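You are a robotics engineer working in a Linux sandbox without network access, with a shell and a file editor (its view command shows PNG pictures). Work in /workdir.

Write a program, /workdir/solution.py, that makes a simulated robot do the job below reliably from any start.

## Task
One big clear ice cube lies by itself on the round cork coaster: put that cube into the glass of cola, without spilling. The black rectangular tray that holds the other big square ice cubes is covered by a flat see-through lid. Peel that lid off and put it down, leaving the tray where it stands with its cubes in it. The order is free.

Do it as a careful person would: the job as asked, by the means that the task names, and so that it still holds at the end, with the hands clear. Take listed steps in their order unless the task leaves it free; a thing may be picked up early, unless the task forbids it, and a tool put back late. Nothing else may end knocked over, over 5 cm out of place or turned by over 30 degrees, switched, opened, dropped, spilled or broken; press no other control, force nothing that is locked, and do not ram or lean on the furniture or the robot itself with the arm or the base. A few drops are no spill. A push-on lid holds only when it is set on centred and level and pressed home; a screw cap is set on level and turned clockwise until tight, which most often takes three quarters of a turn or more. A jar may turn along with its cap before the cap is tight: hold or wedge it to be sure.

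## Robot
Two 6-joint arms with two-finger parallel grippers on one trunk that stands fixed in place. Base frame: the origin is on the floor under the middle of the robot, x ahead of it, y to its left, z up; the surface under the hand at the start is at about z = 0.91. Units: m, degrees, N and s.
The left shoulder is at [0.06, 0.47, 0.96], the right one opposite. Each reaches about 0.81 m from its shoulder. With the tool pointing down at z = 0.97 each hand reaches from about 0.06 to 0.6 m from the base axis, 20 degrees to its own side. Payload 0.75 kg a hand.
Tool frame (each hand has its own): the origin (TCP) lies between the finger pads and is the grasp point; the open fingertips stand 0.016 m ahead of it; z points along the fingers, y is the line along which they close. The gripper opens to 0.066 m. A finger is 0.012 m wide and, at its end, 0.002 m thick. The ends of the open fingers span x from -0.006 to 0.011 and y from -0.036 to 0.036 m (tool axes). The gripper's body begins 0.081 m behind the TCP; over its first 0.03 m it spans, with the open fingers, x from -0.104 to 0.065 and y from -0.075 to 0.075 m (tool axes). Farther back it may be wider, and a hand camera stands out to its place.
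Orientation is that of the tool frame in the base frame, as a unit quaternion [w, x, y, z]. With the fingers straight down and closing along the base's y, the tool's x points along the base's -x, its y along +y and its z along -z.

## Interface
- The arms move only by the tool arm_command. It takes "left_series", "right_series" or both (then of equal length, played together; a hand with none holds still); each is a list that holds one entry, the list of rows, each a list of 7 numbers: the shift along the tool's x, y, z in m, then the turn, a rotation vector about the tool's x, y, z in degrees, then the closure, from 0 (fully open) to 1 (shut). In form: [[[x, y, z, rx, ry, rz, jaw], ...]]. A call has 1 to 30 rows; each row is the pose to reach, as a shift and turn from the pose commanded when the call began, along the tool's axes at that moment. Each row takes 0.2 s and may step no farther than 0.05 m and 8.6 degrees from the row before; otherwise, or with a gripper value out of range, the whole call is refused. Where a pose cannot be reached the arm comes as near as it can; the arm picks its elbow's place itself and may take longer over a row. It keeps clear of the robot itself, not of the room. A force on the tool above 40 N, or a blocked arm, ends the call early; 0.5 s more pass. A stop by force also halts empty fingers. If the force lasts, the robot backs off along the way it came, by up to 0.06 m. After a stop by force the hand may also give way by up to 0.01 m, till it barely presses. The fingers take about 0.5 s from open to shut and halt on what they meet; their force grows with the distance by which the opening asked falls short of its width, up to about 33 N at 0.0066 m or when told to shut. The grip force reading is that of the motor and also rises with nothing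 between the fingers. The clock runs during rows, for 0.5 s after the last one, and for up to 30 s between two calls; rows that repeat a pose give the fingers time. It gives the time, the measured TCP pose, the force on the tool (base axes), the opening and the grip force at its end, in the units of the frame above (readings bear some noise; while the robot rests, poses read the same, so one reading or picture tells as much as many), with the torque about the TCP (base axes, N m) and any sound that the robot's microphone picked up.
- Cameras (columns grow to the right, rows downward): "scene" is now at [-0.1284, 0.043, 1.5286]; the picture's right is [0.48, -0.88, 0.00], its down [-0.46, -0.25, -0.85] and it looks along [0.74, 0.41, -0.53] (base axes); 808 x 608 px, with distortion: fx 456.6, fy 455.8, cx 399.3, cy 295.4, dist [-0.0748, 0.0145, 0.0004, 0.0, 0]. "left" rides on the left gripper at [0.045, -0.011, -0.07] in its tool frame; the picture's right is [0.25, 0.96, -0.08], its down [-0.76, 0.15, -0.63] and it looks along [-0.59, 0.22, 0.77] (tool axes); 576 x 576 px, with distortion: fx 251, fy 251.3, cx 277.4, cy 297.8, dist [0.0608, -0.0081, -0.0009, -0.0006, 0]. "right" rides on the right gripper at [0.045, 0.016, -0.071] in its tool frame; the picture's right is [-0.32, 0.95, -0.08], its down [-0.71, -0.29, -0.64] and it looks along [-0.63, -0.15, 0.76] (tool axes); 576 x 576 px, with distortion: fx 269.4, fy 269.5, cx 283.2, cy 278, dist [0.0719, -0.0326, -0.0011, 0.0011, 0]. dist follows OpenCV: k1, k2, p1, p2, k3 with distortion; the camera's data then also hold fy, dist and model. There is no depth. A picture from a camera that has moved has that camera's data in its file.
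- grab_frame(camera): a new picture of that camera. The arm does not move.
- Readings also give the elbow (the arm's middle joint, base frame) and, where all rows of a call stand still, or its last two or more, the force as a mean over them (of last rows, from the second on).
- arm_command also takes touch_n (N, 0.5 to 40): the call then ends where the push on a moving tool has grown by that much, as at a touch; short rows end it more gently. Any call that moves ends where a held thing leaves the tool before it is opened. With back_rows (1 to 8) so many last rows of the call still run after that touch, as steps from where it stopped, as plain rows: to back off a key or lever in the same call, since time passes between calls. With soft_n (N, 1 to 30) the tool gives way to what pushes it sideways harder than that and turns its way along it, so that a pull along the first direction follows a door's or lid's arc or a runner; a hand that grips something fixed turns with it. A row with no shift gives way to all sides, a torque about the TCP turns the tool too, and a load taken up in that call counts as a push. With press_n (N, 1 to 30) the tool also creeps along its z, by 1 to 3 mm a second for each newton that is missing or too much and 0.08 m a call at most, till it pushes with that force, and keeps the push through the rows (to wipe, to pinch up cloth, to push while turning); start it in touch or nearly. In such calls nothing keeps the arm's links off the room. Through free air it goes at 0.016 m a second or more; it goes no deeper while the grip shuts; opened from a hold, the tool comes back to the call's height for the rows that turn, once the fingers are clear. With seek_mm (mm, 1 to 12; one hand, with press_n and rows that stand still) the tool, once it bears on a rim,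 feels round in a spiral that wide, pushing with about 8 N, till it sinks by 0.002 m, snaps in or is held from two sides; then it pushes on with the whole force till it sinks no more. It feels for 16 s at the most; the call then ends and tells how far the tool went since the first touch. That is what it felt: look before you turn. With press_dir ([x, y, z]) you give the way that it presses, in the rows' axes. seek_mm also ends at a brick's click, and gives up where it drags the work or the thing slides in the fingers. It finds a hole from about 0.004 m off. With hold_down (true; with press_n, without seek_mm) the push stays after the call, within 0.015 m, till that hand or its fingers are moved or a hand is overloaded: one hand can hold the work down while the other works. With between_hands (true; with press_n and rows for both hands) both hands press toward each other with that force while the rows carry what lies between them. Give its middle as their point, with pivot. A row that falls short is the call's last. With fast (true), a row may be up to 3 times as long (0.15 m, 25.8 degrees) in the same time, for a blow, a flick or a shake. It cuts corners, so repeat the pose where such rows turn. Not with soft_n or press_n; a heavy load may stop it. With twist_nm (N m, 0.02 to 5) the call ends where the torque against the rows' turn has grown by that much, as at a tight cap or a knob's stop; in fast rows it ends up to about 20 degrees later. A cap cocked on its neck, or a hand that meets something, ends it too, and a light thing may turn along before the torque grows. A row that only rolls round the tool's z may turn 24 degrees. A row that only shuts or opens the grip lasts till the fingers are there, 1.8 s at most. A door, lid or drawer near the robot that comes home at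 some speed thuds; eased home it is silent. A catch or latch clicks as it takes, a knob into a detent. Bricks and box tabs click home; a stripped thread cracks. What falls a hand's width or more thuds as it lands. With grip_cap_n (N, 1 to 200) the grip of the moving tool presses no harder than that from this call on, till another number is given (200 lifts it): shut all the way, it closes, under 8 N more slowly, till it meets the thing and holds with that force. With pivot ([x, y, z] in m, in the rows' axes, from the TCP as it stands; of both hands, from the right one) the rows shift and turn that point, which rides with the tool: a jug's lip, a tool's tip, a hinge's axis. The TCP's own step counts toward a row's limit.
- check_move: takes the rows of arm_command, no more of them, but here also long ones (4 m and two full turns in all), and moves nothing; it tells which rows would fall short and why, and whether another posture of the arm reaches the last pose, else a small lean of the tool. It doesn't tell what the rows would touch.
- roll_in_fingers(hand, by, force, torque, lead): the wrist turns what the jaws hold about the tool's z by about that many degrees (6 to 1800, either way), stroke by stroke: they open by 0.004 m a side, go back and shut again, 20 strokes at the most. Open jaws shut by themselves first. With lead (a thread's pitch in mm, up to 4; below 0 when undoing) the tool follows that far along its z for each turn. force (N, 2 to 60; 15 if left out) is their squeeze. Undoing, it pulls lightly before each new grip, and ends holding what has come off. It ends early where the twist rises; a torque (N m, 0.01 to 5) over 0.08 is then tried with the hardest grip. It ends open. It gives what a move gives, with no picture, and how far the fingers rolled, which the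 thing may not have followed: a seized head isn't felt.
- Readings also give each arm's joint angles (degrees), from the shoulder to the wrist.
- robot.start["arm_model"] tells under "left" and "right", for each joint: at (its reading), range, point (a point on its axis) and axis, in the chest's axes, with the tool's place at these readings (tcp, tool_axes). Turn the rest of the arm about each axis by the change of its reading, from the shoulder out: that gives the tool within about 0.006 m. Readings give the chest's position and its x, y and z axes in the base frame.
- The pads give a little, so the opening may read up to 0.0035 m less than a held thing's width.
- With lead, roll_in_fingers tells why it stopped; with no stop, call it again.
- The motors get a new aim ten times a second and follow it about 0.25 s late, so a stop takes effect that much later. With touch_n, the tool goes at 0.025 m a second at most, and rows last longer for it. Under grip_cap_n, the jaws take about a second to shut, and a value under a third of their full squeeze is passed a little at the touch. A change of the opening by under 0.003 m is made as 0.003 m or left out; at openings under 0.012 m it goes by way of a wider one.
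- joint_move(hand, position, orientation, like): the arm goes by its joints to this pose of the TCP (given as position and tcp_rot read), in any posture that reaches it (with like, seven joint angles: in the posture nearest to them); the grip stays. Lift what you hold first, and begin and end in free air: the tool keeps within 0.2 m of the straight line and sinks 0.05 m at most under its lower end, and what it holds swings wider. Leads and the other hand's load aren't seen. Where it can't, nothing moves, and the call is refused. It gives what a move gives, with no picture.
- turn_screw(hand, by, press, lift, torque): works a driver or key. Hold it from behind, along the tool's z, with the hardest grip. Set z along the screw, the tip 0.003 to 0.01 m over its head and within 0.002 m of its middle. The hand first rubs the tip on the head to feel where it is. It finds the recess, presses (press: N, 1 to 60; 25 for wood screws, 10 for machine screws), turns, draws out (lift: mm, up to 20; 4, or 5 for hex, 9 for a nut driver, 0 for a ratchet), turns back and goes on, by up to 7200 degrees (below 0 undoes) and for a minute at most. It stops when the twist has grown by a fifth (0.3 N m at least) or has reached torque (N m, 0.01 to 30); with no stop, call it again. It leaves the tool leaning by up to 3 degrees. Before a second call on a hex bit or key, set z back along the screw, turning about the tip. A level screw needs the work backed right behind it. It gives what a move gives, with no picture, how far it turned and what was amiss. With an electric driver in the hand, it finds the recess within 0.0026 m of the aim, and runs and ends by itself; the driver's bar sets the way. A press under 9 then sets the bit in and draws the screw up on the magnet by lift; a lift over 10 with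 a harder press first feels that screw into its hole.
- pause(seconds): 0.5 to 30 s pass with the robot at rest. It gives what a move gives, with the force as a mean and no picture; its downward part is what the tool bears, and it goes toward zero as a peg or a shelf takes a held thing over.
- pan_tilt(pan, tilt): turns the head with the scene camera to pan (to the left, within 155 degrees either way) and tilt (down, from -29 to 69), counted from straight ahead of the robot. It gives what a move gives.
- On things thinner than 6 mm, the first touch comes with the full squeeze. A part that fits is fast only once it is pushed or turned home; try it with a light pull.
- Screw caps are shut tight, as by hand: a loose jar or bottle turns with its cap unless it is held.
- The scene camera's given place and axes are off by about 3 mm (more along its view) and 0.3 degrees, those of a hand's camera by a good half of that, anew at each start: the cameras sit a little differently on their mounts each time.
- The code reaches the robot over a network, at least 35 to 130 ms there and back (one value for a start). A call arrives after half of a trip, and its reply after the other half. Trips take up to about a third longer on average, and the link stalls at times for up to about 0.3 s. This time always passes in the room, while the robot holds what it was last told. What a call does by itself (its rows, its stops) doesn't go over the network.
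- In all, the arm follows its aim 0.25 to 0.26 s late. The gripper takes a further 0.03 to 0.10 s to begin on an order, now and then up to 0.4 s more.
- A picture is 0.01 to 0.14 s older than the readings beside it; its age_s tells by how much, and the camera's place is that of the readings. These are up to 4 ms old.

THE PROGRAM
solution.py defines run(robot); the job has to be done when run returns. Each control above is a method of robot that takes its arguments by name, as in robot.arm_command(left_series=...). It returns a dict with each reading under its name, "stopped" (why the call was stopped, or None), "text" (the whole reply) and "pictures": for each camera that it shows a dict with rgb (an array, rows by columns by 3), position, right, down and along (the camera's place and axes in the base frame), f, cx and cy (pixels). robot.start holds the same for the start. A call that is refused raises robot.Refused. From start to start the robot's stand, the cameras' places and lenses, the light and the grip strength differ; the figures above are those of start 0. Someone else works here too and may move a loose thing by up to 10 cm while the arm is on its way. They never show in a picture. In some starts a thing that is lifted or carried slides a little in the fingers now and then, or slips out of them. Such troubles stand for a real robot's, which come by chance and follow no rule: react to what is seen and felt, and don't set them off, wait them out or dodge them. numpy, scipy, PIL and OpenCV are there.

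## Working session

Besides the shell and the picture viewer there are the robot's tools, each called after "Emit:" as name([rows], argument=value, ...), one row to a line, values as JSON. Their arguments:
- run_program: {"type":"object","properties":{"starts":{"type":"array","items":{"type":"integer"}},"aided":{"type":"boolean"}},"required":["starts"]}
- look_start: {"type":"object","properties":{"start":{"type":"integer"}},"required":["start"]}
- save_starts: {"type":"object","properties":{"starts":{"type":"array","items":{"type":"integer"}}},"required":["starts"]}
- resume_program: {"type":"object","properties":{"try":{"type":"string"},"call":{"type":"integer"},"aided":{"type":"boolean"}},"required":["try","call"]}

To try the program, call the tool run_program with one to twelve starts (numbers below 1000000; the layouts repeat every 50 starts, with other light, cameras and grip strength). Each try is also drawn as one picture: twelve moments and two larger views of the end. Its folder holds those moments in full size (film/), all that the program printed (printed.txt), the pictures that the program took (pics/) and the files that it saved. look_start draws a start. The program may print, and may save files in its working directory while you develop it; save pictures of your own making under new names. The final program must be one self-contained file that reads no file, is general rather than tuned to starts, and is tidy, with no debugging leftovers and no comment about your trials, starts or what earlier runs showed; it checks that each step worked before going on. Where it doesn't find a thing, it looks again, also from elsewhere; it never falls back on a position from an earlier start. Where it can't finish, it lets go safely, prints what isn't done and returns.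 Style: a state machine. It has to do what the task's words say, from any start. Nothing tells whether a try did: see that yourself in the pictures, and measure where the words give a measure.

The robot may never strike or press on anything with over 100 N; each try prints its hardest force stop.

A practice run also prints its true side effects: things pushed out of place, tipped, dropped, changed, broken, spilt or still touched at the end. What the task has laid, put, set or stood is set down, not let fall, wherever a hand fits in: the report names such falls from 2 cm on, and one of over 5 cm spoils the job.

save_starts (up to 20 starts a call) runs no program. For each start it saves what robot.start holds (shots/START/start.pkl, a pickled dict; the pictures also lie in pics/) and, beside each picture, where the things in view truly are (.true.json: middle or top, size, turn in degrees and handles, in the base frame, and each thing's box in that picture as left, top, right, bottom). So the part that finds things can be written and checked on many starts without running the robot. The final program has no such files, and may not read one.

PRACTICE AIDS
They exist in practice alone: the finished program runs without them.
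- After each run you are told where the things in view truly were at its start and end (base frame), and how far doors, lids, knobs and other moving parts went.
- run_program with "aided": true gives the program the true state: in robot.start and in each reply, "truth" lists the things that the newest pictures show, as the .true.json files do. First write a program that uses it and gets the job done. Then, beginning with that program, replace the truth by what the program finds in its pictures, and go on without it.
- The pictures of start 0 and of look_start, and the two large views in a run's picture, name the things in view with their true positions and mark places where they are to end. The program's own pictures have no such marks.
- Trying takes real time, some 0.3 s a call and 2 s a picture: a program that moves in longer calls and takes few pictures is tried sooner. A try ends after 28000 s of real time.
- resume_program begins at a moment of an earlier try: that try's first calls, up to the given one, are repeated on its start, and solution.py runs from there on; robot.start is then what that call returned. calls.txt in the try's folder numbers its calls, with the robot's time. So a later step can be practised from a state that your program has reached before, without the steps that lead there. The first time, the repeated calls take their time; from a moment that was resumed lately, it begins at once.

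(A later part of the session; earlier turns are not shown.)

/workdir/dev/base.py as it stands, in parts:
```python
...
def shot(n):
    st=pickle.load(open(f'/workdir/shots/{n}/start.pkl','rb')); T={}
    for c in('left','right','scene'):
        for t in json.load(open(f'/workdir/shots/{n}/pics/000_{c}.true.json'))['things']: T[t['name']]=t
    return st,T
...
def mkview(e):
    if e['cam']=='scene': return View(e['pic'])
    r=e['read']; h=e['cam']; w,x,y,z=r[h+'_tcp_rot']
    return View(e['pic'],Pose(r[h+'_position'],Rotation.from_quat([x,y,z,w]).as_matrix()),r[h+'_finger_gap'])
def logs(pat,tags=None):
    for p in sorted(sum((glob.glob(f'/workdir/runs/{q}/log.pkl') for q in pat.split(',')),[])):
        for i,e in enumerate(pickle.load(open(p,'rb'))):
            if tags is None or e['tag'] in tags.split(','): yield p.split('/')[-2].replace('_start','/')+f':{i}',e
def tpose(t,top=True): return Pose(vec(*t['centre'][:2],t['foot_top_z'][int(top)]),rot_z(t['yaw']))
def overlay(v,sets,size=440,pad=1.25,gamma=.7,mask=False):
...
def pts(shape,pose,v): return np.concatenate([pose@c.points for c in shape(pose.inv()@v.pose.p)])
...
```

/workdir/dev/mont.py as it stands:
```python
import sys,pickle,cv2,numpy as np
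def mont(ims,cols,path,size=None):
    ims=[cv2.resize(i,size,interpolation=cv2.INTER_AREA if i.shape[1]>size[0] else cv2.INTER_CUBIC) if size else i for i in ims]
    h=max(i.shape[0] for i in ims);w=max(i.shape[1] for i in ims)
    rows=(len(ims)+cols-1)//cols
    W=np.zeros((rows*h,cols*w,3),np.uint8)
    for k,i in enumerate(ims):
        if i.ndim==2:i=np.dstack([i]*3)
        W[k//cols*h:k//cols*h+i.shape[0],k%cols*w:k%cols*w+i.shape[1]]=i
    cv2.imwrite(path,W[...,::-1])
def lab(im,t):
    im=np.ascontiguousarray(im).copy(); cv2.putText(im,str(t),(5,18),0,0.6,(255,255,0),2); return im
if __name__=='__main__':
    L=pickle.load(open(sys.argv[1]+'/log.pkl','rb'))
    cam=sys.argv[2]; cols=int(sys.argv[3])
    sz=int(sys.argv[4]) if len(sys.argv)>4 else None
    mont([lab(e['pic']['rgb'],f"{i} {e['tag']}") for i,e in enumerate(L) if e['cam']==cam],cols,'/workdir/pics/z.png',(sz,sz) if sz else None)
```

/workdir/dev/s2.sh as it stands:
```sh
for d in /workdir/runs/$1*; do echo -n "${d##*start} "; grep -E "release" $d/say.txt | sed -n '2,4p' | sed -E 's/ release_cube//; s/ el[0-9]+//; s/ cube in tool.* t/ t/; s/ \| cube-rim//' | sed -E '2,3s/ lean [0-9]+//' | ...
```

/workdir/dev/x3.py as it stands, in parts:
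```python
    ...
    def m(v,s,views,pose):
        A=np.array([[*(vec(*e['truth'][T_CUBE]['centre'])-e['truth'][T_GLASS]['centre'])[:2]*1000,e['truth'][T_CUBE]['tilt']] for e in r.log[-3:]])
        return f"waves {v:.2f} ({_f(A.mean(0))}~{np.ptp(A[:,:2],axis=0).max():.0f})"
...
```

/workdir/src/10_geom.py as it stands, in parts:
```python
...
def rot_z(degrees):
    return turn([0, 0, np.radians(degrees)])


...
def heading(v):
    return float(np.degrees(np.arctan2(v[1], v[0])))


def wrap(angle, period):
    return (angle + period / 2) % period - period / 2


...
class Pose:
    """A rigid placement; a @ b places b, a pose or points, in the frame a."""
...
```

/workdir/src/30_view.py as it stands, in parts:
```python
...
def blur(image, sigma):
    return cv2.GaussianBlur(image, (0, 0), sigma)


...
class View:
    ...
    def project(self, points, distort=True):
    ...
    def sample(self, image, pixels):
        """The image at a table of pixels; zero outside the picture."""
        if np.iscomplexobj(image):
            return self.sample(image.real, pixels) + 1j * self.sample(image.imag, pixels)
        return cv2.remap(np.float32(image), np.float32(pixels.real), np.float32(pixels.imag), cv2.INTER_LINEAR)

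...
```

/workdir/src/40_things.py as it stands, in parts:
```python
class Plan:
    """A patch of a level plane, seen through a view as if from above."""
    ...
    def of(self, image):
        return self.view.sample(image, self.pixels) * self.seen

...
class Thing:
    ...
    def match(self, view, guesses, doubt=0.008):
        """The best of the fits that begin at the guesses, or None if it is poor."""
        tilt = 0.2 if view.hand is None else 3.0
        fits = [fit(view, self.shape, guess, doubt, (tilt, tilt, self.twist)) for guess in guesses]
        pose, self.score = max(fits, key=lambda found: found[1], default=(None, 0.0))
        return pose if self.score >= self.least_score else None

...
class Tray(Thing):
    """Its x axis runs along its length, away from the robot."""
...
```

Emit:
run_program(starts=[251,334,351,452,453,461,465,469,472,474], aided=true)

```text
start 251: the program ran to its end; ended at 53 s after 31 calls; force stops 0; side effects: none; picture: runs/042_start251/film.png
truly, at the start (base frame, m): big ice cube in the cola middle [0.433, 0.095, 0.931], turned -89.0 degrees; glass of cola middle [0.446, 0.54, 0.951], turned -75.0 degrees; big-cube ice tray middle [0.53, 0.319, 0.931], turned 6.0 degrees; lid of the big-cube ice tray middle [0.53, 0.319, 0.955], turned 6.0 degrees; kitchen scale tare button middle [0.66, -0.557, 0.924], slid to -0.0 (shut 0.0, open 0.002); coaster middle [0.433, 0.095, 0.908], turned -89.0 degrees
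truly, at the end (base frame, m): big ice cube in the cola middle [0.447, 0.533, 0.956], turned -4.0 degrees; glass of cola middle [0.446, 0.54, 0.951], turned -75.0 degrees; big-cube ice tray middle [0.53, 0.319, 0.931], turned 6.0 degrees; lid of the big-cube ice tray middle [0.53, 0.319, 0.955], turned 6.0 degrees; left unit drawer middle [0.465, 0.637, 0.775], slid to 0.0 (shut 0.0, open 0.475); kitchen scale tare button middle [0.66, -0.557, 0.924], slid to -0.0 (shut 0.0, open 0.002)
truly, parts that move: kitchen scale tare button slides from 0 (shut) to 2 (open) mm: -0 at the start, -0 to -0 on the way, -0 at the end; top drawer unit drawer slides from 0 (shut) to 475 (open) mm: 0 at the start, 0 to 0 on the way, 0 at the end; second drawer unit drawer slides from 0 (shut) to 475 (open) mm: 0 at the start, 0 to 0 on the way, 0 at the end; left unit drawer slides from 0 (shut) to 475 (open) mm: 0 at the start, 0 to 0 on the way, 0 at the end

start 334: the program ran to its end; ended at 50 s after 30 calls; force stops 0; side effects: none; picture: runs/042_start334/film.png
truly, at the start (base frame, m): big ice cube in the cola middle [0.452, 0.14, 0.93], turned -97.0 degrees; glass of cola middle [0.479, 0.56, 0.95], turned -65.0 degrees; big-cube ice tray middle [0.556, 0.339, 0.929], turned 5.0 degrees; lid of the big-cube ice tray middle [0.556, 0.339, 0.954], turned 5.0 degrees; coaster middle [0.452, 0.14, 0.907], turned -97.0 degrees
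truly, at the end (base frame, m): big ice cube in the cola middle [0.481, 0.556, 0.954], turned -70.0 degrees; glass of cola middle [0.479, 0.56, 0.95], turned -65.0 degrees; big-cube ice tray middle [0.556, 0.339, 0.929], turned 5.0 degrees; lid of the big-cube ice tray middle [0.556, 0.339, 0.954], turned 5.0 degrees; left unit drawer middle [0.495, 0.656, 0.774], slid to 0.0 (shut 0.0, open 0.475); coaster middle [0.452, 0.14, 0.907], turned -97.0 degrees
truly, parts that move: kitchen scale tare button slides from 0 (shut) to 2 (open) mm: -0 at the start, -0 to -0 on the way, -0 at the end; top drawer unit drawer slides from 0 (shut) to 475 (open) mm: 0 at the start, 0 to 0 on the way, 0 at the end; second drawer unit drawer slides from 0 (shut) to 475 (open) mm: 0 at the start, 0 to 0 on the way, 0 at the end; left unit drawer slides from 0 (shut) to 475 (open) mm: 0 at the start, 0 to 0 on the way, 0 at the end

start 351: the program ran to its end; ended at 53 s after 31 calls; force stops 0; side effects: none; picture: runs/042_start351/film.png
truly, at the start (base frame, m): big ice cube in the cola middle [0.433, 0.095, 0.931], turned -89.0 degrees; glass of cola middle [0.446, 0.54, 0.951], turned -75.0 degrees; big-cube ice tray middle [0.53, 0.319, 0.931], turned 6.0 degrees; lid of the big-cube ice tray middle [0.53, 0.319, 0.955], turned 6.0 degrees; coaster middle [0.433, 0.095, 0.908], turned -89.0 degrees; kitchen scale tare button middle [0.66, -0.557, 0.924], slid to -0.0 (shut 0.0, open 0.002)
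truly, at the end (base frame, m): big ice cube in the cola middle [0.45, 0.536, 0.956], turned -15.0 degrees; glass of cola middle [0.446, 0.54, 0.951], turned -75.0 degrees; big-cube ice tray middle [0.53, 0.319, 0.931], turned 6.0 degrees; lid of the big-cube ice tray middle [0.53, 0.319, 0.955], turned 6.0 degrees; left unit drawer middle [0.465, 0.637, 0.775], slid to 0.0 (shut 0.0, open 0.475); kitchen scale tare button middle [0.66, -0.557, 0.924], slid to -0.0 (shut 0.0, open 0.002)
truly, parts that move: kitchen scale tare button slides from 0 (shut) to 2 (open) mm: -0 at the start, -0 to -0 on the way, -0 at the end; top drawer unit drawer slides from 0 (shut) to 475 (open) mm: 0 at the start, 0 to 0 on the way, 0 at the end; second drawer unit drawer slides from 0 (shut) to 475 (open) mm: 0 at the start, 0 to 0 on the way, 0 at the end; left unit drawer slides from 0 (shut) to 475 (open) mm: 0 at the start, 0 to 0 on the way, 0 at the end

start 452: the program ran to its end; ended at 97 s after 45 calls; force stops 0; side effects: none; picture: runs/042_start452/film.png
truly, at the start (base frame, m): big ice cube in the cola middle [0.468, -0.108, 0.932], turned -96.0 degrees; glass of cola middle [0.51, 0.31, 0.952], turned -91.0 degrees; big-cube ice tray middle [0.573, 0.093, 0.931], turned 0.0 degrees; lid of the big-cube ice tray middle [0.573, 0.093, 0.956], turned 0.0 degrees; lid of the spare ice tray middle [0.664, -0.427, 0.956], turned -86.0 degrees; spare ice tray middle [0.664, -0.427, 0.931], turned -86.0 degrees; coaster middle [0.468, -0.108, 0.909], turned -96.0 degrees
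truly, at the end (base frame, m): big ice cube in the cola middle [0.393, -0.043, 0.926], turned 12.0 degrees; glass of cola middle [0.51, 0.31, 0.952], turned -91.0 degrees; big-cube ice tray middle [0.573, 0.093, 0.931], turned 0.0 degrees; lid of the big-cube ice tray middle [0.573, 0.093, 0.956], turned 0.0 degrees; coaster middle [0.468, -0.108, 0.909], turned -96.0 degrees; domed top of the ice ball mould middle [0.694, -0.134, 0.946], turned -62.0 degrees; ice ball mould middle [0.694, -0.134, 0.919], turned -62.0 degrees; top drawer unit drawer middle [0.54, -0.117, 0.775], slid to 0.0 (shut 0.0, open 0.475); lid of the spare ice tray middle [0.664, -0.427, 0.956], turned -86.0 degrees; spare ice tray middle [0.664, -0.427, 0.931], turned -86.0 degrees
truly, parts that move: top drawer unit drawer slides from 0 (shut) to 475 (open) mm: 0 at the start, 0 to 0 on the way, 0 at the end; second drawer unit drawer slides from 0 (shut) to 475 (open) mm: 0 at the start, 0 to 0 on the way, 0 at the end; left unit drawer slides from 0 (shut) to 475 (open) mm: 0 at the start, 0 to 0 on the way, 0 at the end; window handle turns from 0 (shut) to 90 (open) degrees: 0 at the start, 0 to 0 on the way, 0 at the end
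TAKE_CUBE: the left arm was stopped: stopped in row 5 (left hand): the held thing left the tool; the commanded pose is now the measured one
FIND_GLASS: the left arm was stopped: stopped in row 4 (left hand): the held thing left the tool; the commanded pose is now the measured one
FIND_GLASS: the left arm was stopped: stopped in row 6 (left hand): the held thing left the tool; the commanded pose is now the measured one
Not done: the ice cube is not in the cola.

start 453: the program ran to its end; ended at 54 s after 30 calls; force stops 0; side effects: none; picture: runs/042_start453/film.png
truly, at the start (base frame, m): big ice cube in the cola middle [0.493, -0.018, 0.941], turned -84.0 degrees; glass of cola middle [0.607, 0.398, 0.961], turned -101.0 degrees; big-cube ice tray middle [0.632, 0.153, 0.94], turned -7.0 degrees; lid of the spare ice tray middle [0.662, -0.374, 0.965], turned -93.0 degrees; spare ice tray middle [0.662, -0.374, 0.94], turned -93.0 degrees; lid of the big-cube ice tray middle [0.632, 0.153, 0.965], turned -7.0 degrees; coaster middle [0.493, -0.018, 0.918], turned -84.0 degrees; right unit drawer middle [0.514, -0.58, 0.785], slid to 0.0 (shut 0.0, open 0.475)
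truly, at the end (base frame, m): glass of cola middle [0.606, 0.399, 0.961], turned -101.0 degrees; big-cube ice tray middle [0.632, 0.153, 0.94], turned -7.0 degrees; lid of the big-cube ice tray middle [0.632, 0.153, 0.965], turned -7.0 degrees; left unit drawer middle [0.637, 0.477, 0.785], slid to 0.0 (shut 0.0, open 0.475); lid of the spare ice tray middle [0.662, -0.374, 0.965], turned -93.0 degrees; spare ice tray middle [0.662, -0.374, 0.94], turned -93.0 degrees; right unit drawer middle [0.514, -0.58, 0.785], slid to 0.0 (shut 0.0, open 0.475)
truly, parts that move: right unit drawer slides from 0 (shut) to 475 (open) mm: 0 at the start, 0 to 0 on the way, 0 at the end; top drawer unit drawer slides from 0 (shut) to 475 (open) mm: 0 at the start, 0 to 0 on the way, 0 at the end; second drawer unit drawer slides from 0 (shut) to 475 (open) mm: 0 at the start, 0 to 0 on the way, 0 at the end; left unit drawer slides from 0 (shut) to 475 (open) mm: 0 at the start, 0 to 0 on the way, 0 at the end

start 461: the program ran to its end; ended at 66 s after 39 calls; force stops 0; side effects: none; picture: runs/042_start461/film.png
truly, at the start (base frame, m): big ice cube in the cola middle [0.483, 0.053, 0.942], turned -82.0 degrees; glass of cola middle [0.592, 0.454, 0.962], turned -92.0 degrees; big-cube ice tray middle [0.622, 0.245, 0.941], turned -6.0 degrees; kitchen scale tare button middle [0.579, -0.64, 0.935], slid to -0.0 (shut 0.0, open 0.002); lid of the big-cube ice tray middle [0.622, 0.245, 0.966], turned -6.0 degrees; right unit drawer middle [0.517, -0.491, 0.785], slid to 0.0 (shut 0.0, open 0.475); coaster middle [0.483, 0.053, 0.919], turned -82.0 degrees; lid of the spare ice tray middle [0.661, -0.282, 0.966], turned -92.0 degrees
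truly, at the end (base frame, m): glass of cola middle [0.59, 0.456, 0.962], turned -93.0 degrees; big-cube ice tray middle [0.622, 0.245, 0.941], turned -6.0 degrees; lid of the big-cube ice tray middle [0.622, 0.245, 0.966], turned -6.0 degrees; left unit drawer middle [0.621, 0.568, 0.785], slid to 0.0 (shut 0.0, open 0.475); kitchen scale tare button middle [0.579, -0.64, 0.935], slid to -0.0 (shut 0.0, open 0.002); right unit drawer middle [0.517, -0.491, 0.785], slid to 0.0 (shut 0.0, open 0.475); coaster middle [0.483, 0.053, 0.919], turned -82.0 degrees; lid of the spare ice tray middle [0.661, -0.282, 0.966], turned -92.0 degrees
truly, parts that move: kitchen scale tare button slides from 0 (shut) to 2 (open) mm: -0 at the start, -0 to -0 on the way, -0 at the end; right unit drawer slides from 0 (shut) to 475 (open) mm: 0 at the start, 0 to 0 on the way, 0 at the end; top drawer unit drawer slides from 0 (shut) to 475 (open) mm: 0 at the start, 0 to 0 on the way, 0 at the end; second drawer unit drawer slides from 0 (shut) to 475 (open) mm: 0 at the start, 0 to 0 on the way, 0 at the end; left unit drawer slides from 0 (shut) to 475 (open) mm: 0 at the start, 0 to 0 on the way, 0 at the end

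start 465: the program ran to its end; ended at 56 s after 31 calls; force stops 0; side effects: none; picture: runs/042_start465/film.png
truly, at the start (base frame, m): big ice cube in the cola middle [0.406, -0.165, 0.928], turned -85.0 degrees; glass of cola middle [0.51, 0.28, 0.947], turned -78.0 degrees; big-cube ice tray middle [0.543, 0.033, 0.927], turned -5.0 degrees; lid of the spare ice tray middle [0.583, -0.493, 0.952], turned -91.0 degrees; lid of the big-cube ice tray middle [0.543, 0.033, 0.951], turned -5.0 degrees; spare ice tray middle [0.583, -0.493, 0.927], turned -91.0 degrees; coaster middle [0.406, -0.165, 0.904], turned -85.0 degrees
truly, at the end (base frame, m): big ice cube in the cola middle [0.51, 0.273, 0.951], turned -156.0 degrees; glass of cola middle [0.51, 0.28, 0.947], turned -78.0 degrees; big-cube ice tray middle [0.543, 0.033, 0.927], turned -5.0 degrees; lid of the big-cube ice tray middle [0.543, 0.033, 0.951], turned -5.0 degrees; left unit drawer middle [0.54, 0.357, 0.771], slid to 0.0 (shut 0.0, open 0.475); lid of the spare ice tray middle [0.583, -0.493, 0.952], turned -91.0 degrees; spare ice tray middle [0.583, -0.493, 0.927], turned -91.0 degrees; coaster middle [0.406, -0.165, 0.904], turned -85.0 degrees
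truly, parts that move: window handle turns from 0 (shut) to 90 (open) degrees: 0 at the start, 0 to 0 on the way, 0 at the end; top drawer unit drawer slides from 0 (shut) to 475 (open) mm: 0 at the start, 0 to 0 on the way, 0 at the end; second drawer unit drawer slides from 0 (shut) to 475 (open) mm: 0 at the start, 0 to 0 on the way, 0 at the end; left unit drawer slides from 0 (shut) to 475 (open) mm: 0 at the start, 0 to 0 on the way, 0 at the end

start 469: the program ran to its end; ended at 56 s after 30 calls; force stops 0; side effects: none; picture: runs/042_start469/film.png
truly, at the start (base frame, m): big ice cube in the cola middle [0.538, -0.059, 0.938], turned -88.0 degrees; glass of cola middle [0.543, 0.367, 0.958], turned -87.0 degrees; big-cube ice tray middle [0.632, 0.146, 0.937], turned 6.0 degrees; lid of the big-cube ice tray middle [0.632, 0.146, 0.962], turned 6.0 degrees
truly, at the end (base frame, m): big ice cube in the cola middle [0.541, 0.373, 0.962], turned -134.0 degrees; glass of cola middle [0.543, 0.367, 0.958], turned -87.0 degrees; big-cube ice tray middle [0.632, 0.146, 0.937], turned 6.0 degrees; lid of the big-cube ice tray middle [0.632, 0.146, 0.962], turned 6.0 degrees; left unit drawer middle [0.566, 0.463, 0.781], slid to 0.0 (shut 0.0, open 0.475)
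truly, parts that move: top drawer unit drawer slides from 0 (shut) to 475 (open) mm: 0 at the start, 0 to 0 on the way, 0 at the end; second drawer unit drawer slides from 0 (shut) to 475 (open) mm: 0 at the start, 0 to 0 on the way, 0 at the end; left unit drawer slides from 0 (shut) to 475 (open) mm: 0 at the start, 0 to 0 on the way, 0 at the end

start 472: the program ran to its end; ended at 56 s after 32 calls; force stops 0; side effects: none; picture: runs/042_start472/film.png
truly, at the start (base frame, m): big ice cube in the cola middle [0.434, -0.146, 0.935], turned -105.0 degrees; glass of cola middle [0.527, 0.277, 0.955], turned -105.0 degrees; big-cube ice tray middle [0.549, 0.058, 0.934], turned -1.0 degrees; lid of the big-cube ice tray middle [0.549, 0.058, 0.959], turned -1.0 degrees; lid of the spare ice tray middle [0.634, -0.462, 0.959], turned -87.0 degrees; spare ice tray middle [0.634, -0.462, 0.934], turned -87.0 degrees; coaster middle [0.434, -0.146, 0.912], turned -105.0 degrees
truly, at the end (base frame, m): big ice cube in the cola middle [0.528, 0.273, 0.959], turned -135.0 degrees; glass of cola middle [0.527, 0.277, 0.955], turned -105.0 degrees; big-cube ice tray middle [0.549, 0.058, 0.934], turned -1.0 degrees; lid of the big-cube ice tray middle [0.549, 0.058, 0.959], turned -1.0 degrees; left unit drawer middle [0.519, 0.381, 0.778], slid to 0.0 (shut 0.0, open 0.475); lid of the spare ice tray middle [0.634, -0.462, 0.959], turned -87.0 degrees; spare ice tray middle [0.634, -0.462, 0.934], turned -87.0 degrees; coaster middle [0.434, -0.146, 0.912], turned -105.0 degrees
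truly, parts that move: window handle turns from 0 (shut) to 90 (open) degrees: 0 at the start, 0 to 0 on the way, 0 at the end; top drawer unit drawer slides from 0 (shut) to 475 (open) mm: 0 at the start, 0 to 0 on the way, 0 at the end; second drawer unit drawer slides from 0 (shut) to 475 (open) mm: 0 at the start, 0 to 0 on the way, 0 at the end; left unit drawer slides from 0 (shut) to 475 (open) mm: 0 at the start, 0 to 0 on the way, 0 at the end

start 474: the program ran to its end; ended at 34 s after 21 calls; force stops 0; side effects: drink ice is still touched; picture: runs/042_start474/film.png
truly, at the start (base frame, m): big ice cube in the cola middle [0.406, -0.158, 0.928], turned -108.0 degrees; glass of cola middle [0.472, 0.261, 0.948], turned -75.0 degrees; big-cube ice tray middle [0.527, 0.037, 0.927], turned -4.0 degrees; coaster middle [0.406, -0.158, 0.905], turned -108.0 degrees; lid of the big-cube ice tray middle [0.527, 0.037, 0.952], turned -4.0 degrees; domed top of the ice ball mould middle [0.633, -0.198, 0.942], turned -66.0 degrees
truly, at the end (base frame, m): big ice cube in the cola middle [0.399, -0.151, 1.008], turned -119.0 degrees; glass of cola middle [0.472, 0.261, 0.948], turned -75.0 degrees; big-cube ice tray middle [0.527, 0.037, 0.927], turned -4.0 degrees; coaster middle [0.406, -0.158, 0.905], turned -108.0 degrees; lid of the big-cube ice tray middle [0.527, 0.037, 0.952], turned -4.0 degrees; top drawer unit drawer middle [0.481, -0.171, 0.771], slid to 0.0 (shut 0.0, open 0.475); domed top of the ice ball mould middle [0.633, -0.198, 0.942], turned -66.0 degrees; ice ball mould middle [0.633, -0.198, 0.914], turned -66.0 degrees; second drawer unit drawer middle [0.481, -0.171, 0.627], slid to 0.0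 (shut 0.0, open 0.475); lid of the spare ice tray middle [0.584, -0.488, 0.952], turned -90.0 degrees; spare ice tray middle [0.584, -0.488, 0.927], turned -90.0 degrees
truly, parts that move: window handle turns from 0 (shut) to 90 (open) degrees: 0 at the start, 0 to 0 on the way, 0 at the end; top drawer unit drawer slides from 0 (shut) to 475 (open) mm: 0 at the start, 0 to 0 on the way, 0 at the end; second drawer unit drawer slides from 0 (shut) to 475 (open) mm: 0 at the start, 0 to 0 on the way, 0 at the end
FIND_GLASS: the left arm was stopped: it fell short
CHOOSE: the left arm was stopped: it fell short
CHOOSE: the left arm was stopped: it fell short
Not done: the ice cube is not in the cola.
```

```bash
cd /workdir && bash dev/s2.sh 042
```

```text
251   37 g40.7 F5 t11 lean 0 1 3 -24|  41 g12.3 F20 t0 3 -4 -55|  47 g12.3 F-8 t8 1 -7 -41| 0.00 (1 -7 8~0)  0.00 (1 -7 8~0) 
334   35 g40.5 F5 t6 lean 0 1 -2 -21|  39 g12.0 F20 t0 5 -5 -56|  45 g12.3 F-9 t8 2 -4 -42| 0.00 (2 -4 8~0)  0.00 (2 -4 8~0) 
351   38 g40.7 F5 t7 lean 0 0 1 -18|  42 g11.4 F19 t0 8 -2 -55|  48 g11.4 F-9 t8 4 -4 -41| 0.00 (4 -4 8~0)  0.00 (4 -4 8~0) 
452   28 take_cube    !!! Setback('the left arm was stopped: stopped in row 5 (left hand): the held thing left the tool; the commanded pose is now the measured one')   60 find_glass   !!! Setback('the left arm was stopped: stopped in row 4 (left hand): the held thing left the tool; the commanded pose is now the measured one')   92 find_glass   !!! Setback('the left arm was stopped: stopped in row 6 (left hand): the held thing left the tool; the commanded pose is now the measured one') 
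453   38 g40.6 F7 t22 lean 15 1 2 -16|  42 g12.2 F20 t90 -5 0 -56|  48 g12.5 F-9 t94 1 -4 -42| 0.00 (1 -4 94~0)  0.00 (1 -4 94~0) 
461   37 g40.7 F6 t13 lean 9 -3 -1 -15|  42 g11.8 F15 t0 8 -1 -56|  48 g11.8 F-8 t0 4 -2 -44| 0.01 (4 -2 0~0)  0.46 (4 -2 1~0)  0.00 (3 -1 8~0)  0.00 (3 -1 8~0) 
465   40 g40.6 F5 t59 lean 0 -1 1 -21|  44 g11.6 F14 t90 1 -6 -55|  50 g11.6 F-8 t95 0 -7 -42| 0.00 (0 -7 95~0)  0.00 (0 -7 95~0) 
469   39 g40.7 F4 t62 lean 0 -2 2 -23|  44 g11.4 F12 t90 0 7 -56|  50 g11.8 F-8 t94 -2 6 -42| 0.00 (-2 6 94~0)  0.00 (-2 6 94~0) 
472   40 g40.6 F4 t55 lean 3 -2 0 -18|  44 g11.5 F8 t90 2 -6 -56|  50 g11.5 F-5 t95 1 -4 -42| 0.00 (1 -4 95~0)  0.00 (1 -4 95~0) 
474   30 find_glass   !!! Setback('the left arm was stopped: it fell short')   31 choose       !!! Setback('the left arm was stopped: it fell short')   33 choose       !!! Setback('the left arm was stopped: it fell short') 
```

```bash
cd /workdir && grep -v spot runs/042_start452/say.txt | cut -c1-130; grep -v spot runs/042_start474/say.txt | cut -c1-130; cat runs/042_start474/calls.txt | tail -8
```

```text
   5 choose       g66.0 el93 F12 cube in tool -189 -579 224 y-6 t0 lean 0 | cube-rim -42 -418 -66
  12 find_cube    g66.0 el56 F-4 cube in tool 3 -3 96 y-41 t0 lean 40 | cube-rim -42 -418 -66
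  12 find_cube    sight coaster 0.97 err 2 4 -5 #4
  12 find_cube    votes 0 0 20 y85 0.51 lead 0.23 true y84
  14 find_cube    g66.0 el54 F-3 cube in tool -7 -2 58 y-41 t0 lean 40 | cube-rim -42 -418 -66
  14 find_cube    sight coaster 0.95 err 1 3 -5 #5
  14 find_cube    votes 0 0 20 y85 0.47 lead 0.19 true y84
  19 take_cube    g66.0 el61 F-3 cube in tool -7 -2 58 y-17 t0 lean 48 | cube-rim -42 -418 -66
  19 take_cube    sight coaster 0.93 err -1 1 -5 #6
  19 take_cube    votes 0 0 20 y80 0.47 lead 0.26 true y84
  22 take_cube    g66.0 el52 F-1 cube in tool -8 3 20 y-17 t0 lean 48 | cube-rim -42 -418 -66
  26 take_cube    g40.5 el52 F1 cube in tool -12 4 27 y4 t0 lean 48 | cube-rim -38 -426 -66
  28 take_cube    !!! Setback('the left arm was stopped: stopped in row 5 (left hand): the held thing left the tool; the commanded
  30 back_off     g30.0 el54 F2 cube in tool -15 10 61 y7 t90 lean 48 | cube-rim -30 -442 -66
  32 back_off     g30.0 el62 F1 cube in tool 0 9 114 y7 t90 lean 49 | cube-rim -30 -442 -66
  36 choose       g30.0 el93 F9 cube in tool -237 -492 293 y31 t90 lean 8 | cube-rim -30 -442 -66
  38 choose       g30.0 el93 F11 cube in tool -197 -600 245 y18 t90 lean 2 | cube-rim -30 -442 -66
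  45 find_cube    g66.0 el56 F-5 cube in tool 1 -9 126 y-18 t90 lean 42 | cube-rim -30 -442 -66
  45 find_cube    sight coaster 0.96 err 2 5 -5 #8
  45 find_cube    votes 12 -24 20 y30 0.57 lead 0.19 true y18
  47 find_cube    g66.0 el55 F-4 cube in tool -12 -8 87 y-18 t90 lean 42 | cube-rim -30 -442 -66
  47 find_cube    sight coaster 0.94 err 2 3 -5 #9
  47 find_cube    votes 12 -24 20 y30 0.53 lead 0.16 true y18
  50 take_cube    g66.0 el59 F-1 cube in tool 7 -3 67 y-12 t90 lean 50 | cube-rim -30 -442 -66
  50 take_cube    sight coaster 0.91 err 1 3 -5 #10
  50 take_cube    votes 12 -24 20 y30 0.49 lead 0.16 true y18
  52 take_cube    g66.0 el48 F-2 cube in tool 10 -2 33 y-12 t90 lean 51 | cube-rim -30 -442 -66
  56 take_cube    g40.5 el48 F4 cube in tool 10 0 32 y-0 t92 lean 51 | cube-rim -27 -441 -65
  58 take_cube    g40.5 el50 F-1 cube in tool 20 1 28 y0 t121 lean 50 | cube-rim -37 -425 -53
  60 find_glass   !!! Setback('the left arm was stopped: stopped in row 4 (left hand): the held thing left the tool; the commanded
  61 back_off     g32.1 el49 F7 cube in tool 133 -16 96 y19 t90 lean 58 | cube-rim -45 -412 -66
  63 back_off     g32.1 el60 F9 cube in tool 149 -17 141 y19 t90 lean 60 | cube-rim -45 -412 -66
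  68 choose       g32.1 el93 F9 cube in tool -173 -547 259 y-36 t90 lean 5 | cube-rim -45 -412 -66
  69 choose       g32.1 el93 F9 cube in tool -181 -568 250 y-39 t90 lean 2 | cube-rim -45 -412 -66
  76 find_cube    g66.0 el56 F-3 cube in tool 26 -1 107 y15 t90 lean 42 | cube-rim -45 -412 -66
  76 find_cube    sight coaster 0.96 err 2 4 -6 #12
  76 find_cube    votes -3 6 20 y25 0.55 lead 0.28 true y51
  78 find_cube    g66.0 el54 F-4 cube in tool 13 -2 69 y16 t90 lean 42 | cube-rim -45 -412 -66
  78 find_cube    sight coaster 0.95 err 1 3 -5 #13
  78 find_cube    votes -3 8 20 y25 0.51 lead 0.27 true y51
  81 take_cube    g66.0 el54 F-6 cube in tool 7 -2 70 y26 t90 lean 40 | cube-rim -45 -412 -66
  81 take_cube    sight coaster 0.93 err 1 3 -5 #14
  81 take_cube    votes -3 6 20 y25 0.50 lead 0.24 true y51
  83 take_cube    g66.0 el46 F-5 cube in tool 8 -1 33 y26 t90 lean 41 | cube-rim -45 -412 -66
  87 take_cube    g40.5 el46 F0 cube in tool 8 1 33 y3 t90 lean 40 | cube-rim -44 -412 -66
  89 take_cube    g40.5 el46 F4 cube in tool 20 0 29 y1 t125 lean 40 | cube-rim -52 -395 -47
  92 find_glass   !!! Setback('the left arm was stopped: stopped in row 6 (left hand): the held thing left the tool; the commanded
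  95 back_off     g24.0 el45 F5 cube in tool 138 -75 87 y-16 t90 lean 46 | cube-rim -117 -353 -72
  97 back_off     g24.0 el51 F10 cube in tool 150 -73 136 y-16 t90 lean 47 | cube-rim -117 -353 -72
   5 choose       g65.9 el93 F12 cube in tool -127 -626 230 y-18 t0 lean 0 | cube-rim -66 -419 -66
  12 find_cube    g65.9 el56 F-5 cube in tool -1 -6 99 y43 t0 lean 40 | cube-rim -66 -419 -66
  12 find_cube    sight coaster 0.97 err 0 1 -3 #4
  12 find_cube    votes 0 -1 20 y80 0.19 lead 0.00 true y72
  14 find_cube    g65.9 el49 F-4 cube in tool -2 -3 54 y43 t0 lean 40 | cube-rim -66 -419 -66
  14 find_cube    sight coaster 0.94 err 1 1 -3 #5
  14 find_cube    votes 2 -1 20 y75 0.20 lead 0.05 true y72
  17 find_cube    g65.9 el48 F-4 cube in tool -4 -1 56 y18 t0 lean 45 | cube-rim -66 -419 -66
  17 find_cube    sight coaster 0.95 err 3 3 -4 #6
  17 find_cube    votes 2 -1 20 y75 0.26 lead 0.15 true y72
  21 take_cube    g65.9 el54 F-0 cube in tool -7 -4 54 y9 t0 lean 54 | cube-rim -66 -419 -66
  21 take_cube    sight coaster 0.95 err 5 3 -3 #7
  21 take_cube    votes 2 -1 20 y75 0.28 lead 0.18 true y72
  23 take_cube    g65.9 el44 F0 cube in tool -4 -7 18 y9 t0 lean 54 | cube-rim -66 -419 -66
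  27 take_cube    g40.5 el44 F1 cube in tool -4 -5 18 y-3 t0 lean 54 | cube-rim -64 -418 -66
  29 take_cube    g40.5 el46 F-3 cube in tool -5 -5 18 y-2 t0 lean 54 | cube-rim -72 -414 -44
  30 find_glass   !!! Setback('the left arm was stopped: it fell short')
  30 back_off     g40.5 el56 F-2 cube in tool -5 -5 18 y-2 t4 lean 57 | cube-rim -73 -412 14
  31 choose       !!! Setback('the left arm was stopped: it fell short')
  32 back_off     g40.5 el56 F-2 cube in tool -5 -5 18 y-2 t4 lean 57 | cube-rim -73 -412 14
  33 choose       !!! Setback('the left arm was stopped: it fell short')
  34 back_off     g40.5 el56 F-2 cube in tool -5 -5 18 y-2 t4 lean 57 | cube-rim -73 -412 14
14 27.1 s arm_command
15 28.7 s arm_command
16 29.7 s arm_command
17 30.5 s arm_command
18 31.3 s arm_command
19 32.0 s arm_command
20 32.8 s arm_command
21 33.6 s arm_command
```

View /workdir/runs/042_start474/film.png

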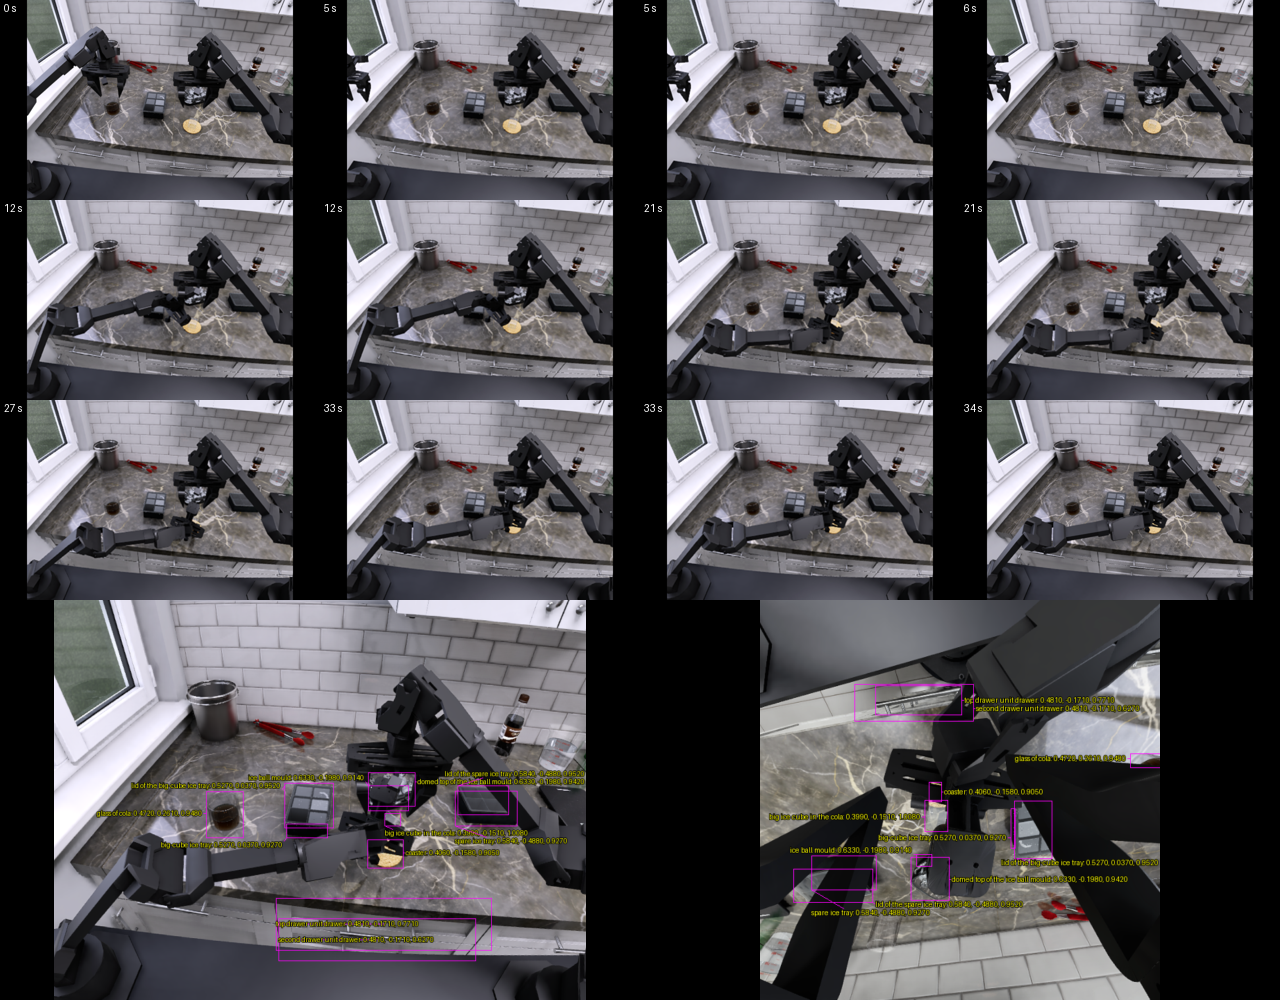

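```bash
cd /workdir && cat dev/t28.py; python - <<'E'
exec(open('dev/base.py').read())
for n in range(38):
    st,T=shot(n); print(n,np.round(st['left_position'],2),np.round(st['right_position'],2),np.round(st['head pan, tilt']),end=' | ' if n%2==0 else '\n')
A=[];B=[];C=[]
for p in ['028_start253','028_start265','029_start252','029_start254','029_start256','029_start266']:
    for tag,O in(('find_tray',A),('check_tray',B),('lay_lid',C)):
        n,e=[x for x in logs(p,tag) if x[1]['cam']=='left'][-1]; v=mkview(e); t=Tray()
        if tag=='lay_lid': O.append(cv2.resize(e['pic']['rgb'],(300,300))); continue
        P=tpose(e['truth'][T_TRAY]); P=Pose(P.p,rot_z(wrap(heading(P.R[:,0]),180))); P=t.match(v,[P]) or P
        O.append(lab(overlay(v,[(pts(t.shape,P,v),None)],size=300,pad=1.1),f'{t.score:.2f}'))
cv2.imwrite(Z,np.vstack([np.hstack(A),np.hstack(B),np.hstack(C)])[...,::-1])
E
```

```text
exec(open('/workdir/dev/base.py').read())
ims=[]; cam=sys.argv[2]
for run in sorted(glob.glob('/workdir/runs/'+sys.argv[1])):
    run=run.split('/')[-1]; A=list(logs(run)); tray=Tray()
    L=[(n,e) for n,e in A if e['cam']==cam and e['tag']=='peel_lid']
    if not L: continue
    n,e=[(n,e) for n,e in A if e['cam']==cam and e['tag'] in('find_tray','catch_lid')][-1]
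    v=mkview(e); G=tpose(e['truth'][T_TRAY]); rest=tray.match(v,[G],.012); rest=P=tray.match(v,[rest],.004); o=[f'{tray.score:.2f}']
    for k,(n,e) in enumerate(L):
        v=mkview(e); t=e['truth'][T_TRAY]
        if cam=='left' and k<3: continue
        P,s=fit(v,getattr(tray,sys.argv[4]),P,.004,1.5); D=rest.inv()@P
        o.append(f"{s*100:.0f}:{np.degrees(rotvec_of(D.R))[1]:.1f}/{(t['foot_top_z'][1]-G.p[2])*1000/2.8:.0f}")
        if k in eval(sys.argv[3]): ims.append(lab(overlay(v,[(pts(tray.grid,P,v),(0,255,0))],330,1.5,mask=True),f'{n} {s:.2f}'))
    print(run[-3:],*o)
mont(ims,4,Z)
0 [0.28 0.31 1.19] [ 0.3  -0.47  1.16] [29. 32.] | 1 [0.25 0.34 1.22] [ 0.3  -0.47  1.16] [25. 51.]
2 [0.29 0.2  1.18] [ 0.3  -0.47  1.16] [14. 33.] | 3 [0.3  0.29 1.19] [ 0.3  -0.47  1.16] [15. 40.]
4 [0.28 0.4  1.18] [ 0.3  -0.47  1.16] [31. 35.] | 5 [0.27 0.23 1.18] [ 0.3  -0.47  1.16] [24. 46.]
6 [0.27 0.32 1.2 ] [ 0.3  -0.47  1.16] [24. 33.] | 7 [0.27 0.23 1.19] [ 0.3  -0.47  1.16] [ 2. 49.]
8 [0.31 0.18 1.19] [ 0.3  -0.47  1.16] [21. 37.] | 9 [0.29 0.3  1.19] [ 0.3  -0.47  1.16] [16. 48.]
10 [0.3  0.18 1.2 ] [ 0.3  -0.47  1.16] [11. 36.] | 11 [0.26 0.33 1.2 ] [ 0.3  -0.47  1.16] [14. 33.]
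12 [0.28 0.31 1.2 ] [ 0.3  -0.47  1.16] [10. 34.] | 13 [0.27 0.23 1.18] [ 0.3  -0.47  1.16] [13. 43.]
14 [0.28 0.31 1.18] [ 0.3  -0.47  1.16] [11. 48.] | 15 [0.26 0.12 1.18] [ 0.3  -0.47  1.16] [ 3. 50.]
16 [0.28 0.32 1.22] [ 0.3  -0.47  1.16] [52. 41.] | 17 [0.26 0.13 1.19] [ 0.3  -0.47  1.16] [ 4. 36.]
18 [0.3  0.29 1.19] [ 0.3  -0.47  1.16] [18. 34.] | 19 [0.3  0.2  1.19] [ 0.3  -0.47  1.16] [23. 47.]
20 [0.28 0.22 1.19] [ 0.3  -0.47  1.16] [-0. 52.] | 21 [0.27 0.23 1.2 ] [ 0.3  -0.47  1.16] [19. 41.]
22 [0.27 0.12 1.19] [ 0.3  -0.47  1.16] [10. 50.] | 23 [0.27 0.23 1.18] [ 0.3  -0.47  1.16] [ 4. 54.]
24 [0.26 0.13 1.18] [ 0.3  -0.47  1.16] [-0. 54.] | 25 [0.28 0.31 1.19] [ 0.3  -0.47  1.16] [37. 32.]
26 [0.29 0.21 1.2 ] [ 0.3  -0.47  1.16] [14. 38.] | 27 [0.27 0.23 1.18] [ 0.3  -0.47  1.16] [ 1. 31.]
28 [0.29 0.2  1.18] [ 0.3  -0.47  1.16] [ 9. 40.] | 29 [0.3  0.41 1.2 ] [ 0.3  -0.47  1.16] [33. 44.]
30 [0.29 0.31 1.18] [ 0.3  -0.47  1.16] [14. 42.] | 31 [0.28 0.22 1.18] [ 0.3  -0.47  1.16] [18. 36.]
32 [0.28 0.31 1.19] [ 0.3  -0.47  1.16] [35. 36.] | 33 [0.29 0.2  1.19] [ 0.3  -0.47  1.16] [ 7. 39.]
34 [0.26 0.39 1.21] [ 0.3  -0.47  1.16] [20. 33.] | 35 [0.27 0.23 1.2 ] [ 0.3  -0.47  1.16] [ 8. 38.]
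36 [0.3  0.19 1.2 ] [ 0.3  -0.47  1.16] [19. 40.] | 37 [0.3 0.2 1.2] [ 0.3  -0.47  1.16] [17. 38.]
```

View /workdir/pics/z.png

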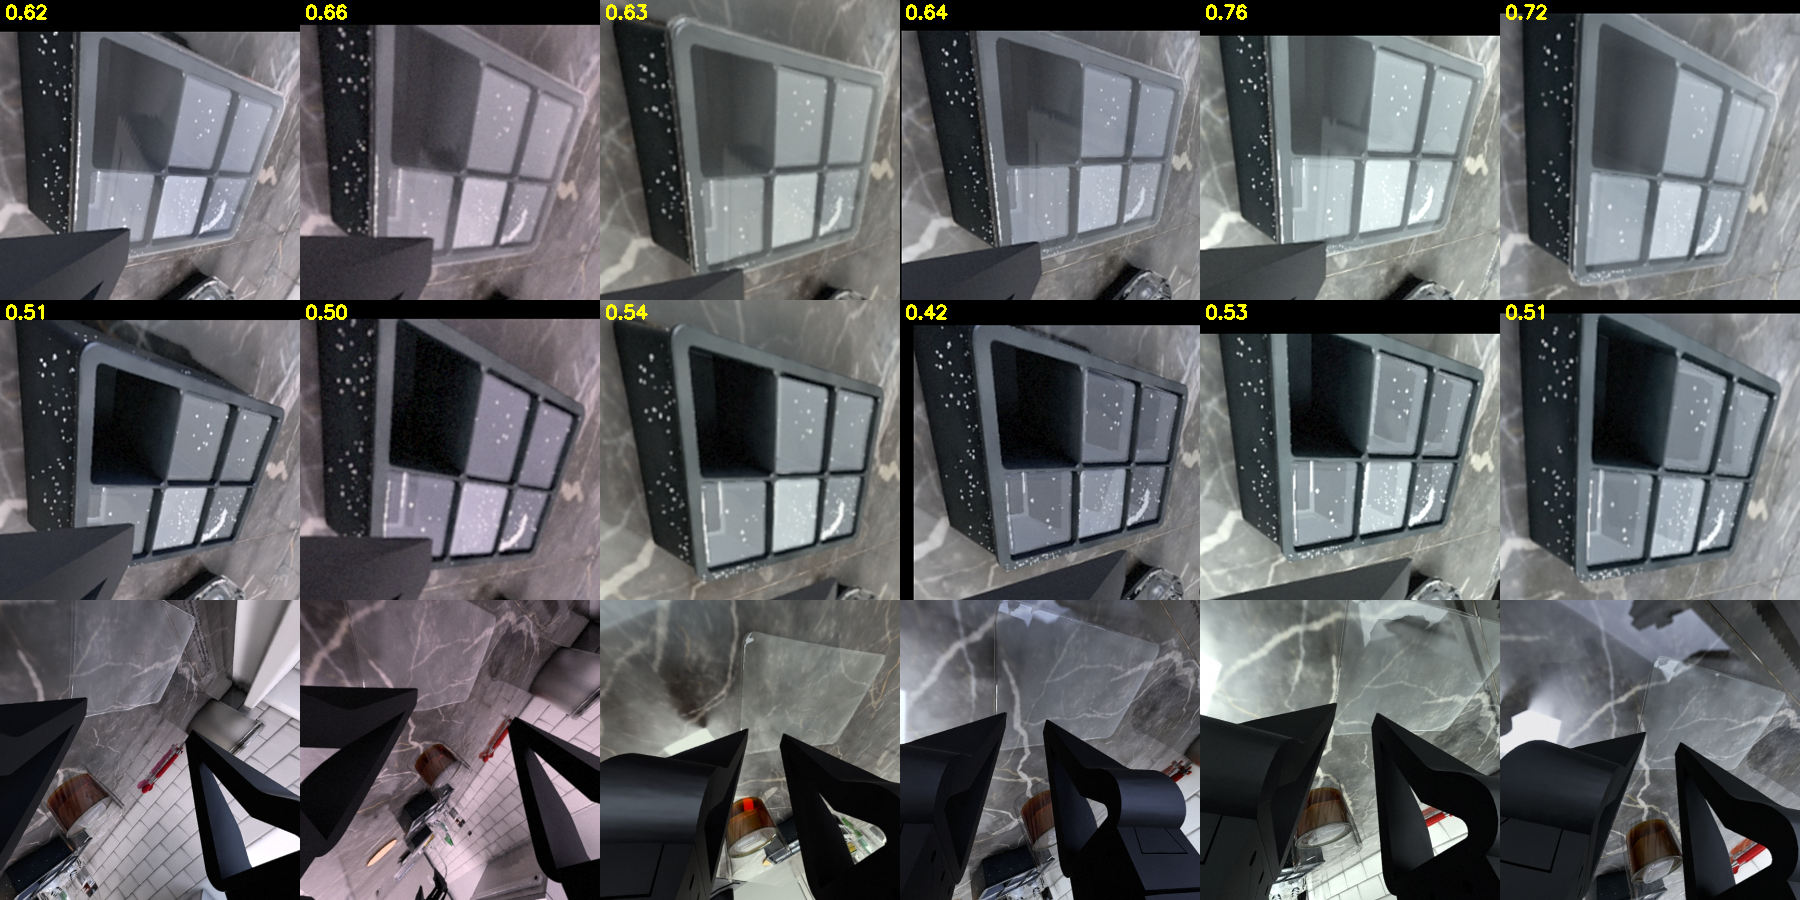

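```bash
cd /workdir && python - <<'E'
exec(open('dev/base.py').read())
for p in sorted(glob.glob('runs/04[12]*')+glob.glob('runs/036*')+glob.glob('runs/029*')):
    n,e=next(logs(p[5:])); r=e['read']
    if abs(r['right_position'][1]+.47)>.01 or p.endswith('274'): print(n,r['left_position'],r['right_position'],r['right_joint angles'],r.get('head pan, tilt'))
for tag in ('find_tray','check_tray'):
  for p in ['028_start253','028_start265','029_start251','029_start252','029_start254','029_start256','029_start266','029_start274']:
    L=[x for x in logs(p,tag) if x[1]['cam']=='left']
    if not L: continue
    n,e=L[-1]; v=mkview(e); t=Tray()
    P=tpose(e['truth'][T_TRAY]); P=Pose(P.p,rot_z(wrap(heading(P.R[:,0]),180))); P=t.match(v,[P]) or P
    tk=np.linspace(-.025,.025,60); sq=np.stack(np.meshgrid(tk,tk,[0.]),-1)[:,:,0]; o=[];m=[]
    for c in t.cells:
        px=v.project(P@(sq+c)); ok=v.sample(v.free,px)>.99; a=v.sample(blur(v.light,.5),px)[ok]
        o.append(np.percentile(a,2) if ok.mean()>.5 else np.nan); m.append(np.median(a))
    print(tag,n,f'{t.score:.2f}',np.round(o,2),np.round(m,2))
E
```

```text
029/274:0 [0.2628, 0.1242, 1.1795] [0.3002, -0.4707, 1.1578] [-0.1, -19.3, 0.0, 90.9, -0.1, 108.9, -0.2] [10.7, 46.0]
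042/474:0 [0.3006, 0.189, 1.18] [0.2713, -0.103, 1.1796] [60.0, 24.7, 0.0, 30.4, 0.0, 125.5, 60.0] [4.4, 39.8]
find_tray 028/253:11 0.62 [-0.69 -1.12 -0.77 -0.96 -0.59 -0.52] [ 0.1  -0.91  0.32  0.04  0.02  0.09]
find_tray 028/265:11 0.66 [-1.35 -1.22 -0.8  -0.79 -0.65 -0.59] [ 0.06 -0.99  0.3   0.02 -0.01  0.06]
find_tray 029/251:11 0.71 [-1.09 -1.36 -1.03 -0.91 -0.89 -0.71] [-0.18 -1.17  0.11 -0.14 -0.15 -0.08]
find_tray 029/252:12 0.63 [-0.56 -1.04 -0.63 -0.64 -0.38 -0.38] [ 0.2  -0.84  0.44  0.18  0.16  0.19]
find_tray 029/254:15 0.64 [-0.61 -1.19 -0.58 -0.78 -0.46 -0.58] [ 0.06 -0.85  0.29  0.    0.08 -0.  ]
find_tray 029/256:11 0.76 [-0.42 -1.04 -0.44 -0.67 -0.41 -0.63] [ 0.17 -0.81  0.43  0.12  0.23  0.12]
find_tray 029/266:15 0.72 [-0.75 -1.18 -0.8  -0.64 -0.57 -0.38] [ 0.09 -0.85  0.35  0.11  0.08  0.15]
find_tray 029/274:11 0.76 [-0.94 -1.18 -0.89 -0.8  -0.73 -0.58] [-0.03 -0.99  0.25 -0.   -0.01  0.06]
check_tray 028/253:41 0.51 [-1.73 -2.34 -1.74 -1.74 -1.75 -1.81] [-0.12 -1.99  0.3  -0.11 -0.11 -0.11]
check_tray 028/265:40 0.50 [-1.5  -2.37 -1.75 -1.66 -1.91 -1.7 ] [-0.09 -2.05  0.31 -0.1  -0.12 -0.13]
check_tray 029/251:69 0.54 [-1.87 -2.47 -1.84 -1.82 -1.72 -1.73] [-0.34 -2.15  0.05 -0.34 -0.32 -0.33]
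check_tray 029/252:58 0.54 [-1.56 -2.21 -1.46 -1.62 -1.52 -1.48] [ 0.15 -1.9   0.51  0.12  0.1   0.1 ]
check_tray 029/254:67 0.42 [-1.79 -2.29 -1.84 -1.79 -1.9  -1.72] [-0.28 -1.99  0.09 -0.33 -0.29 -0.38]
check_tray 029/256:67 0.53 [-1.92 -2.45 -1.96 -1.75 -1.91 -1.75] [-0.11 -1.98  0.23 -0.19 -0.14 -0.23]
check_tray 029/266:63 0.51 [-1.77 -2.36 -1.67 -1.6  -1.76 -1.6 ] [-0.18 -1.97  0.2  -0.18 -0.05 -0.12]
check_tray 029/274:59 0.58 [-1.87 -2.3  -1.89 -1.84 -1.87 -1.67] [-0.18 -2.08  0.35 -0.2  -0.06 -0.03]
```

```bash
cd /workdir && cat > dev/t36.py <<'E'
exec(open('dev/base.py').read())
ims=[]
for p in sys.argv[1].split(','):
    n,e=[x for x in logs(p) if x[1]['cam']=='scene'][1]; v=mkview(e); T=e['truth']
    P=tpose(T[T_TRAY],False); P=Pose(P.p,rot_z(wrap(heading(P.R[:,0]),180)))
    pl=Plan(v,P@Pose([0,.15,0]),.45,.002)
    im=np.dstack([pl.of(v.rgb[...,k]) for k in range(3)])[::-1,::-1]
    ims.append(lab(np.ascontiguousarray((255*(im/255)**.8).astype(np.uint8)),n))
mont(ims,4,Z)
E
python dev/t36.py 042_start251,042_start334,042_start452,042_start453,042_start461,042_start465,029_start266,029_start254
```

```text
(no output)
```

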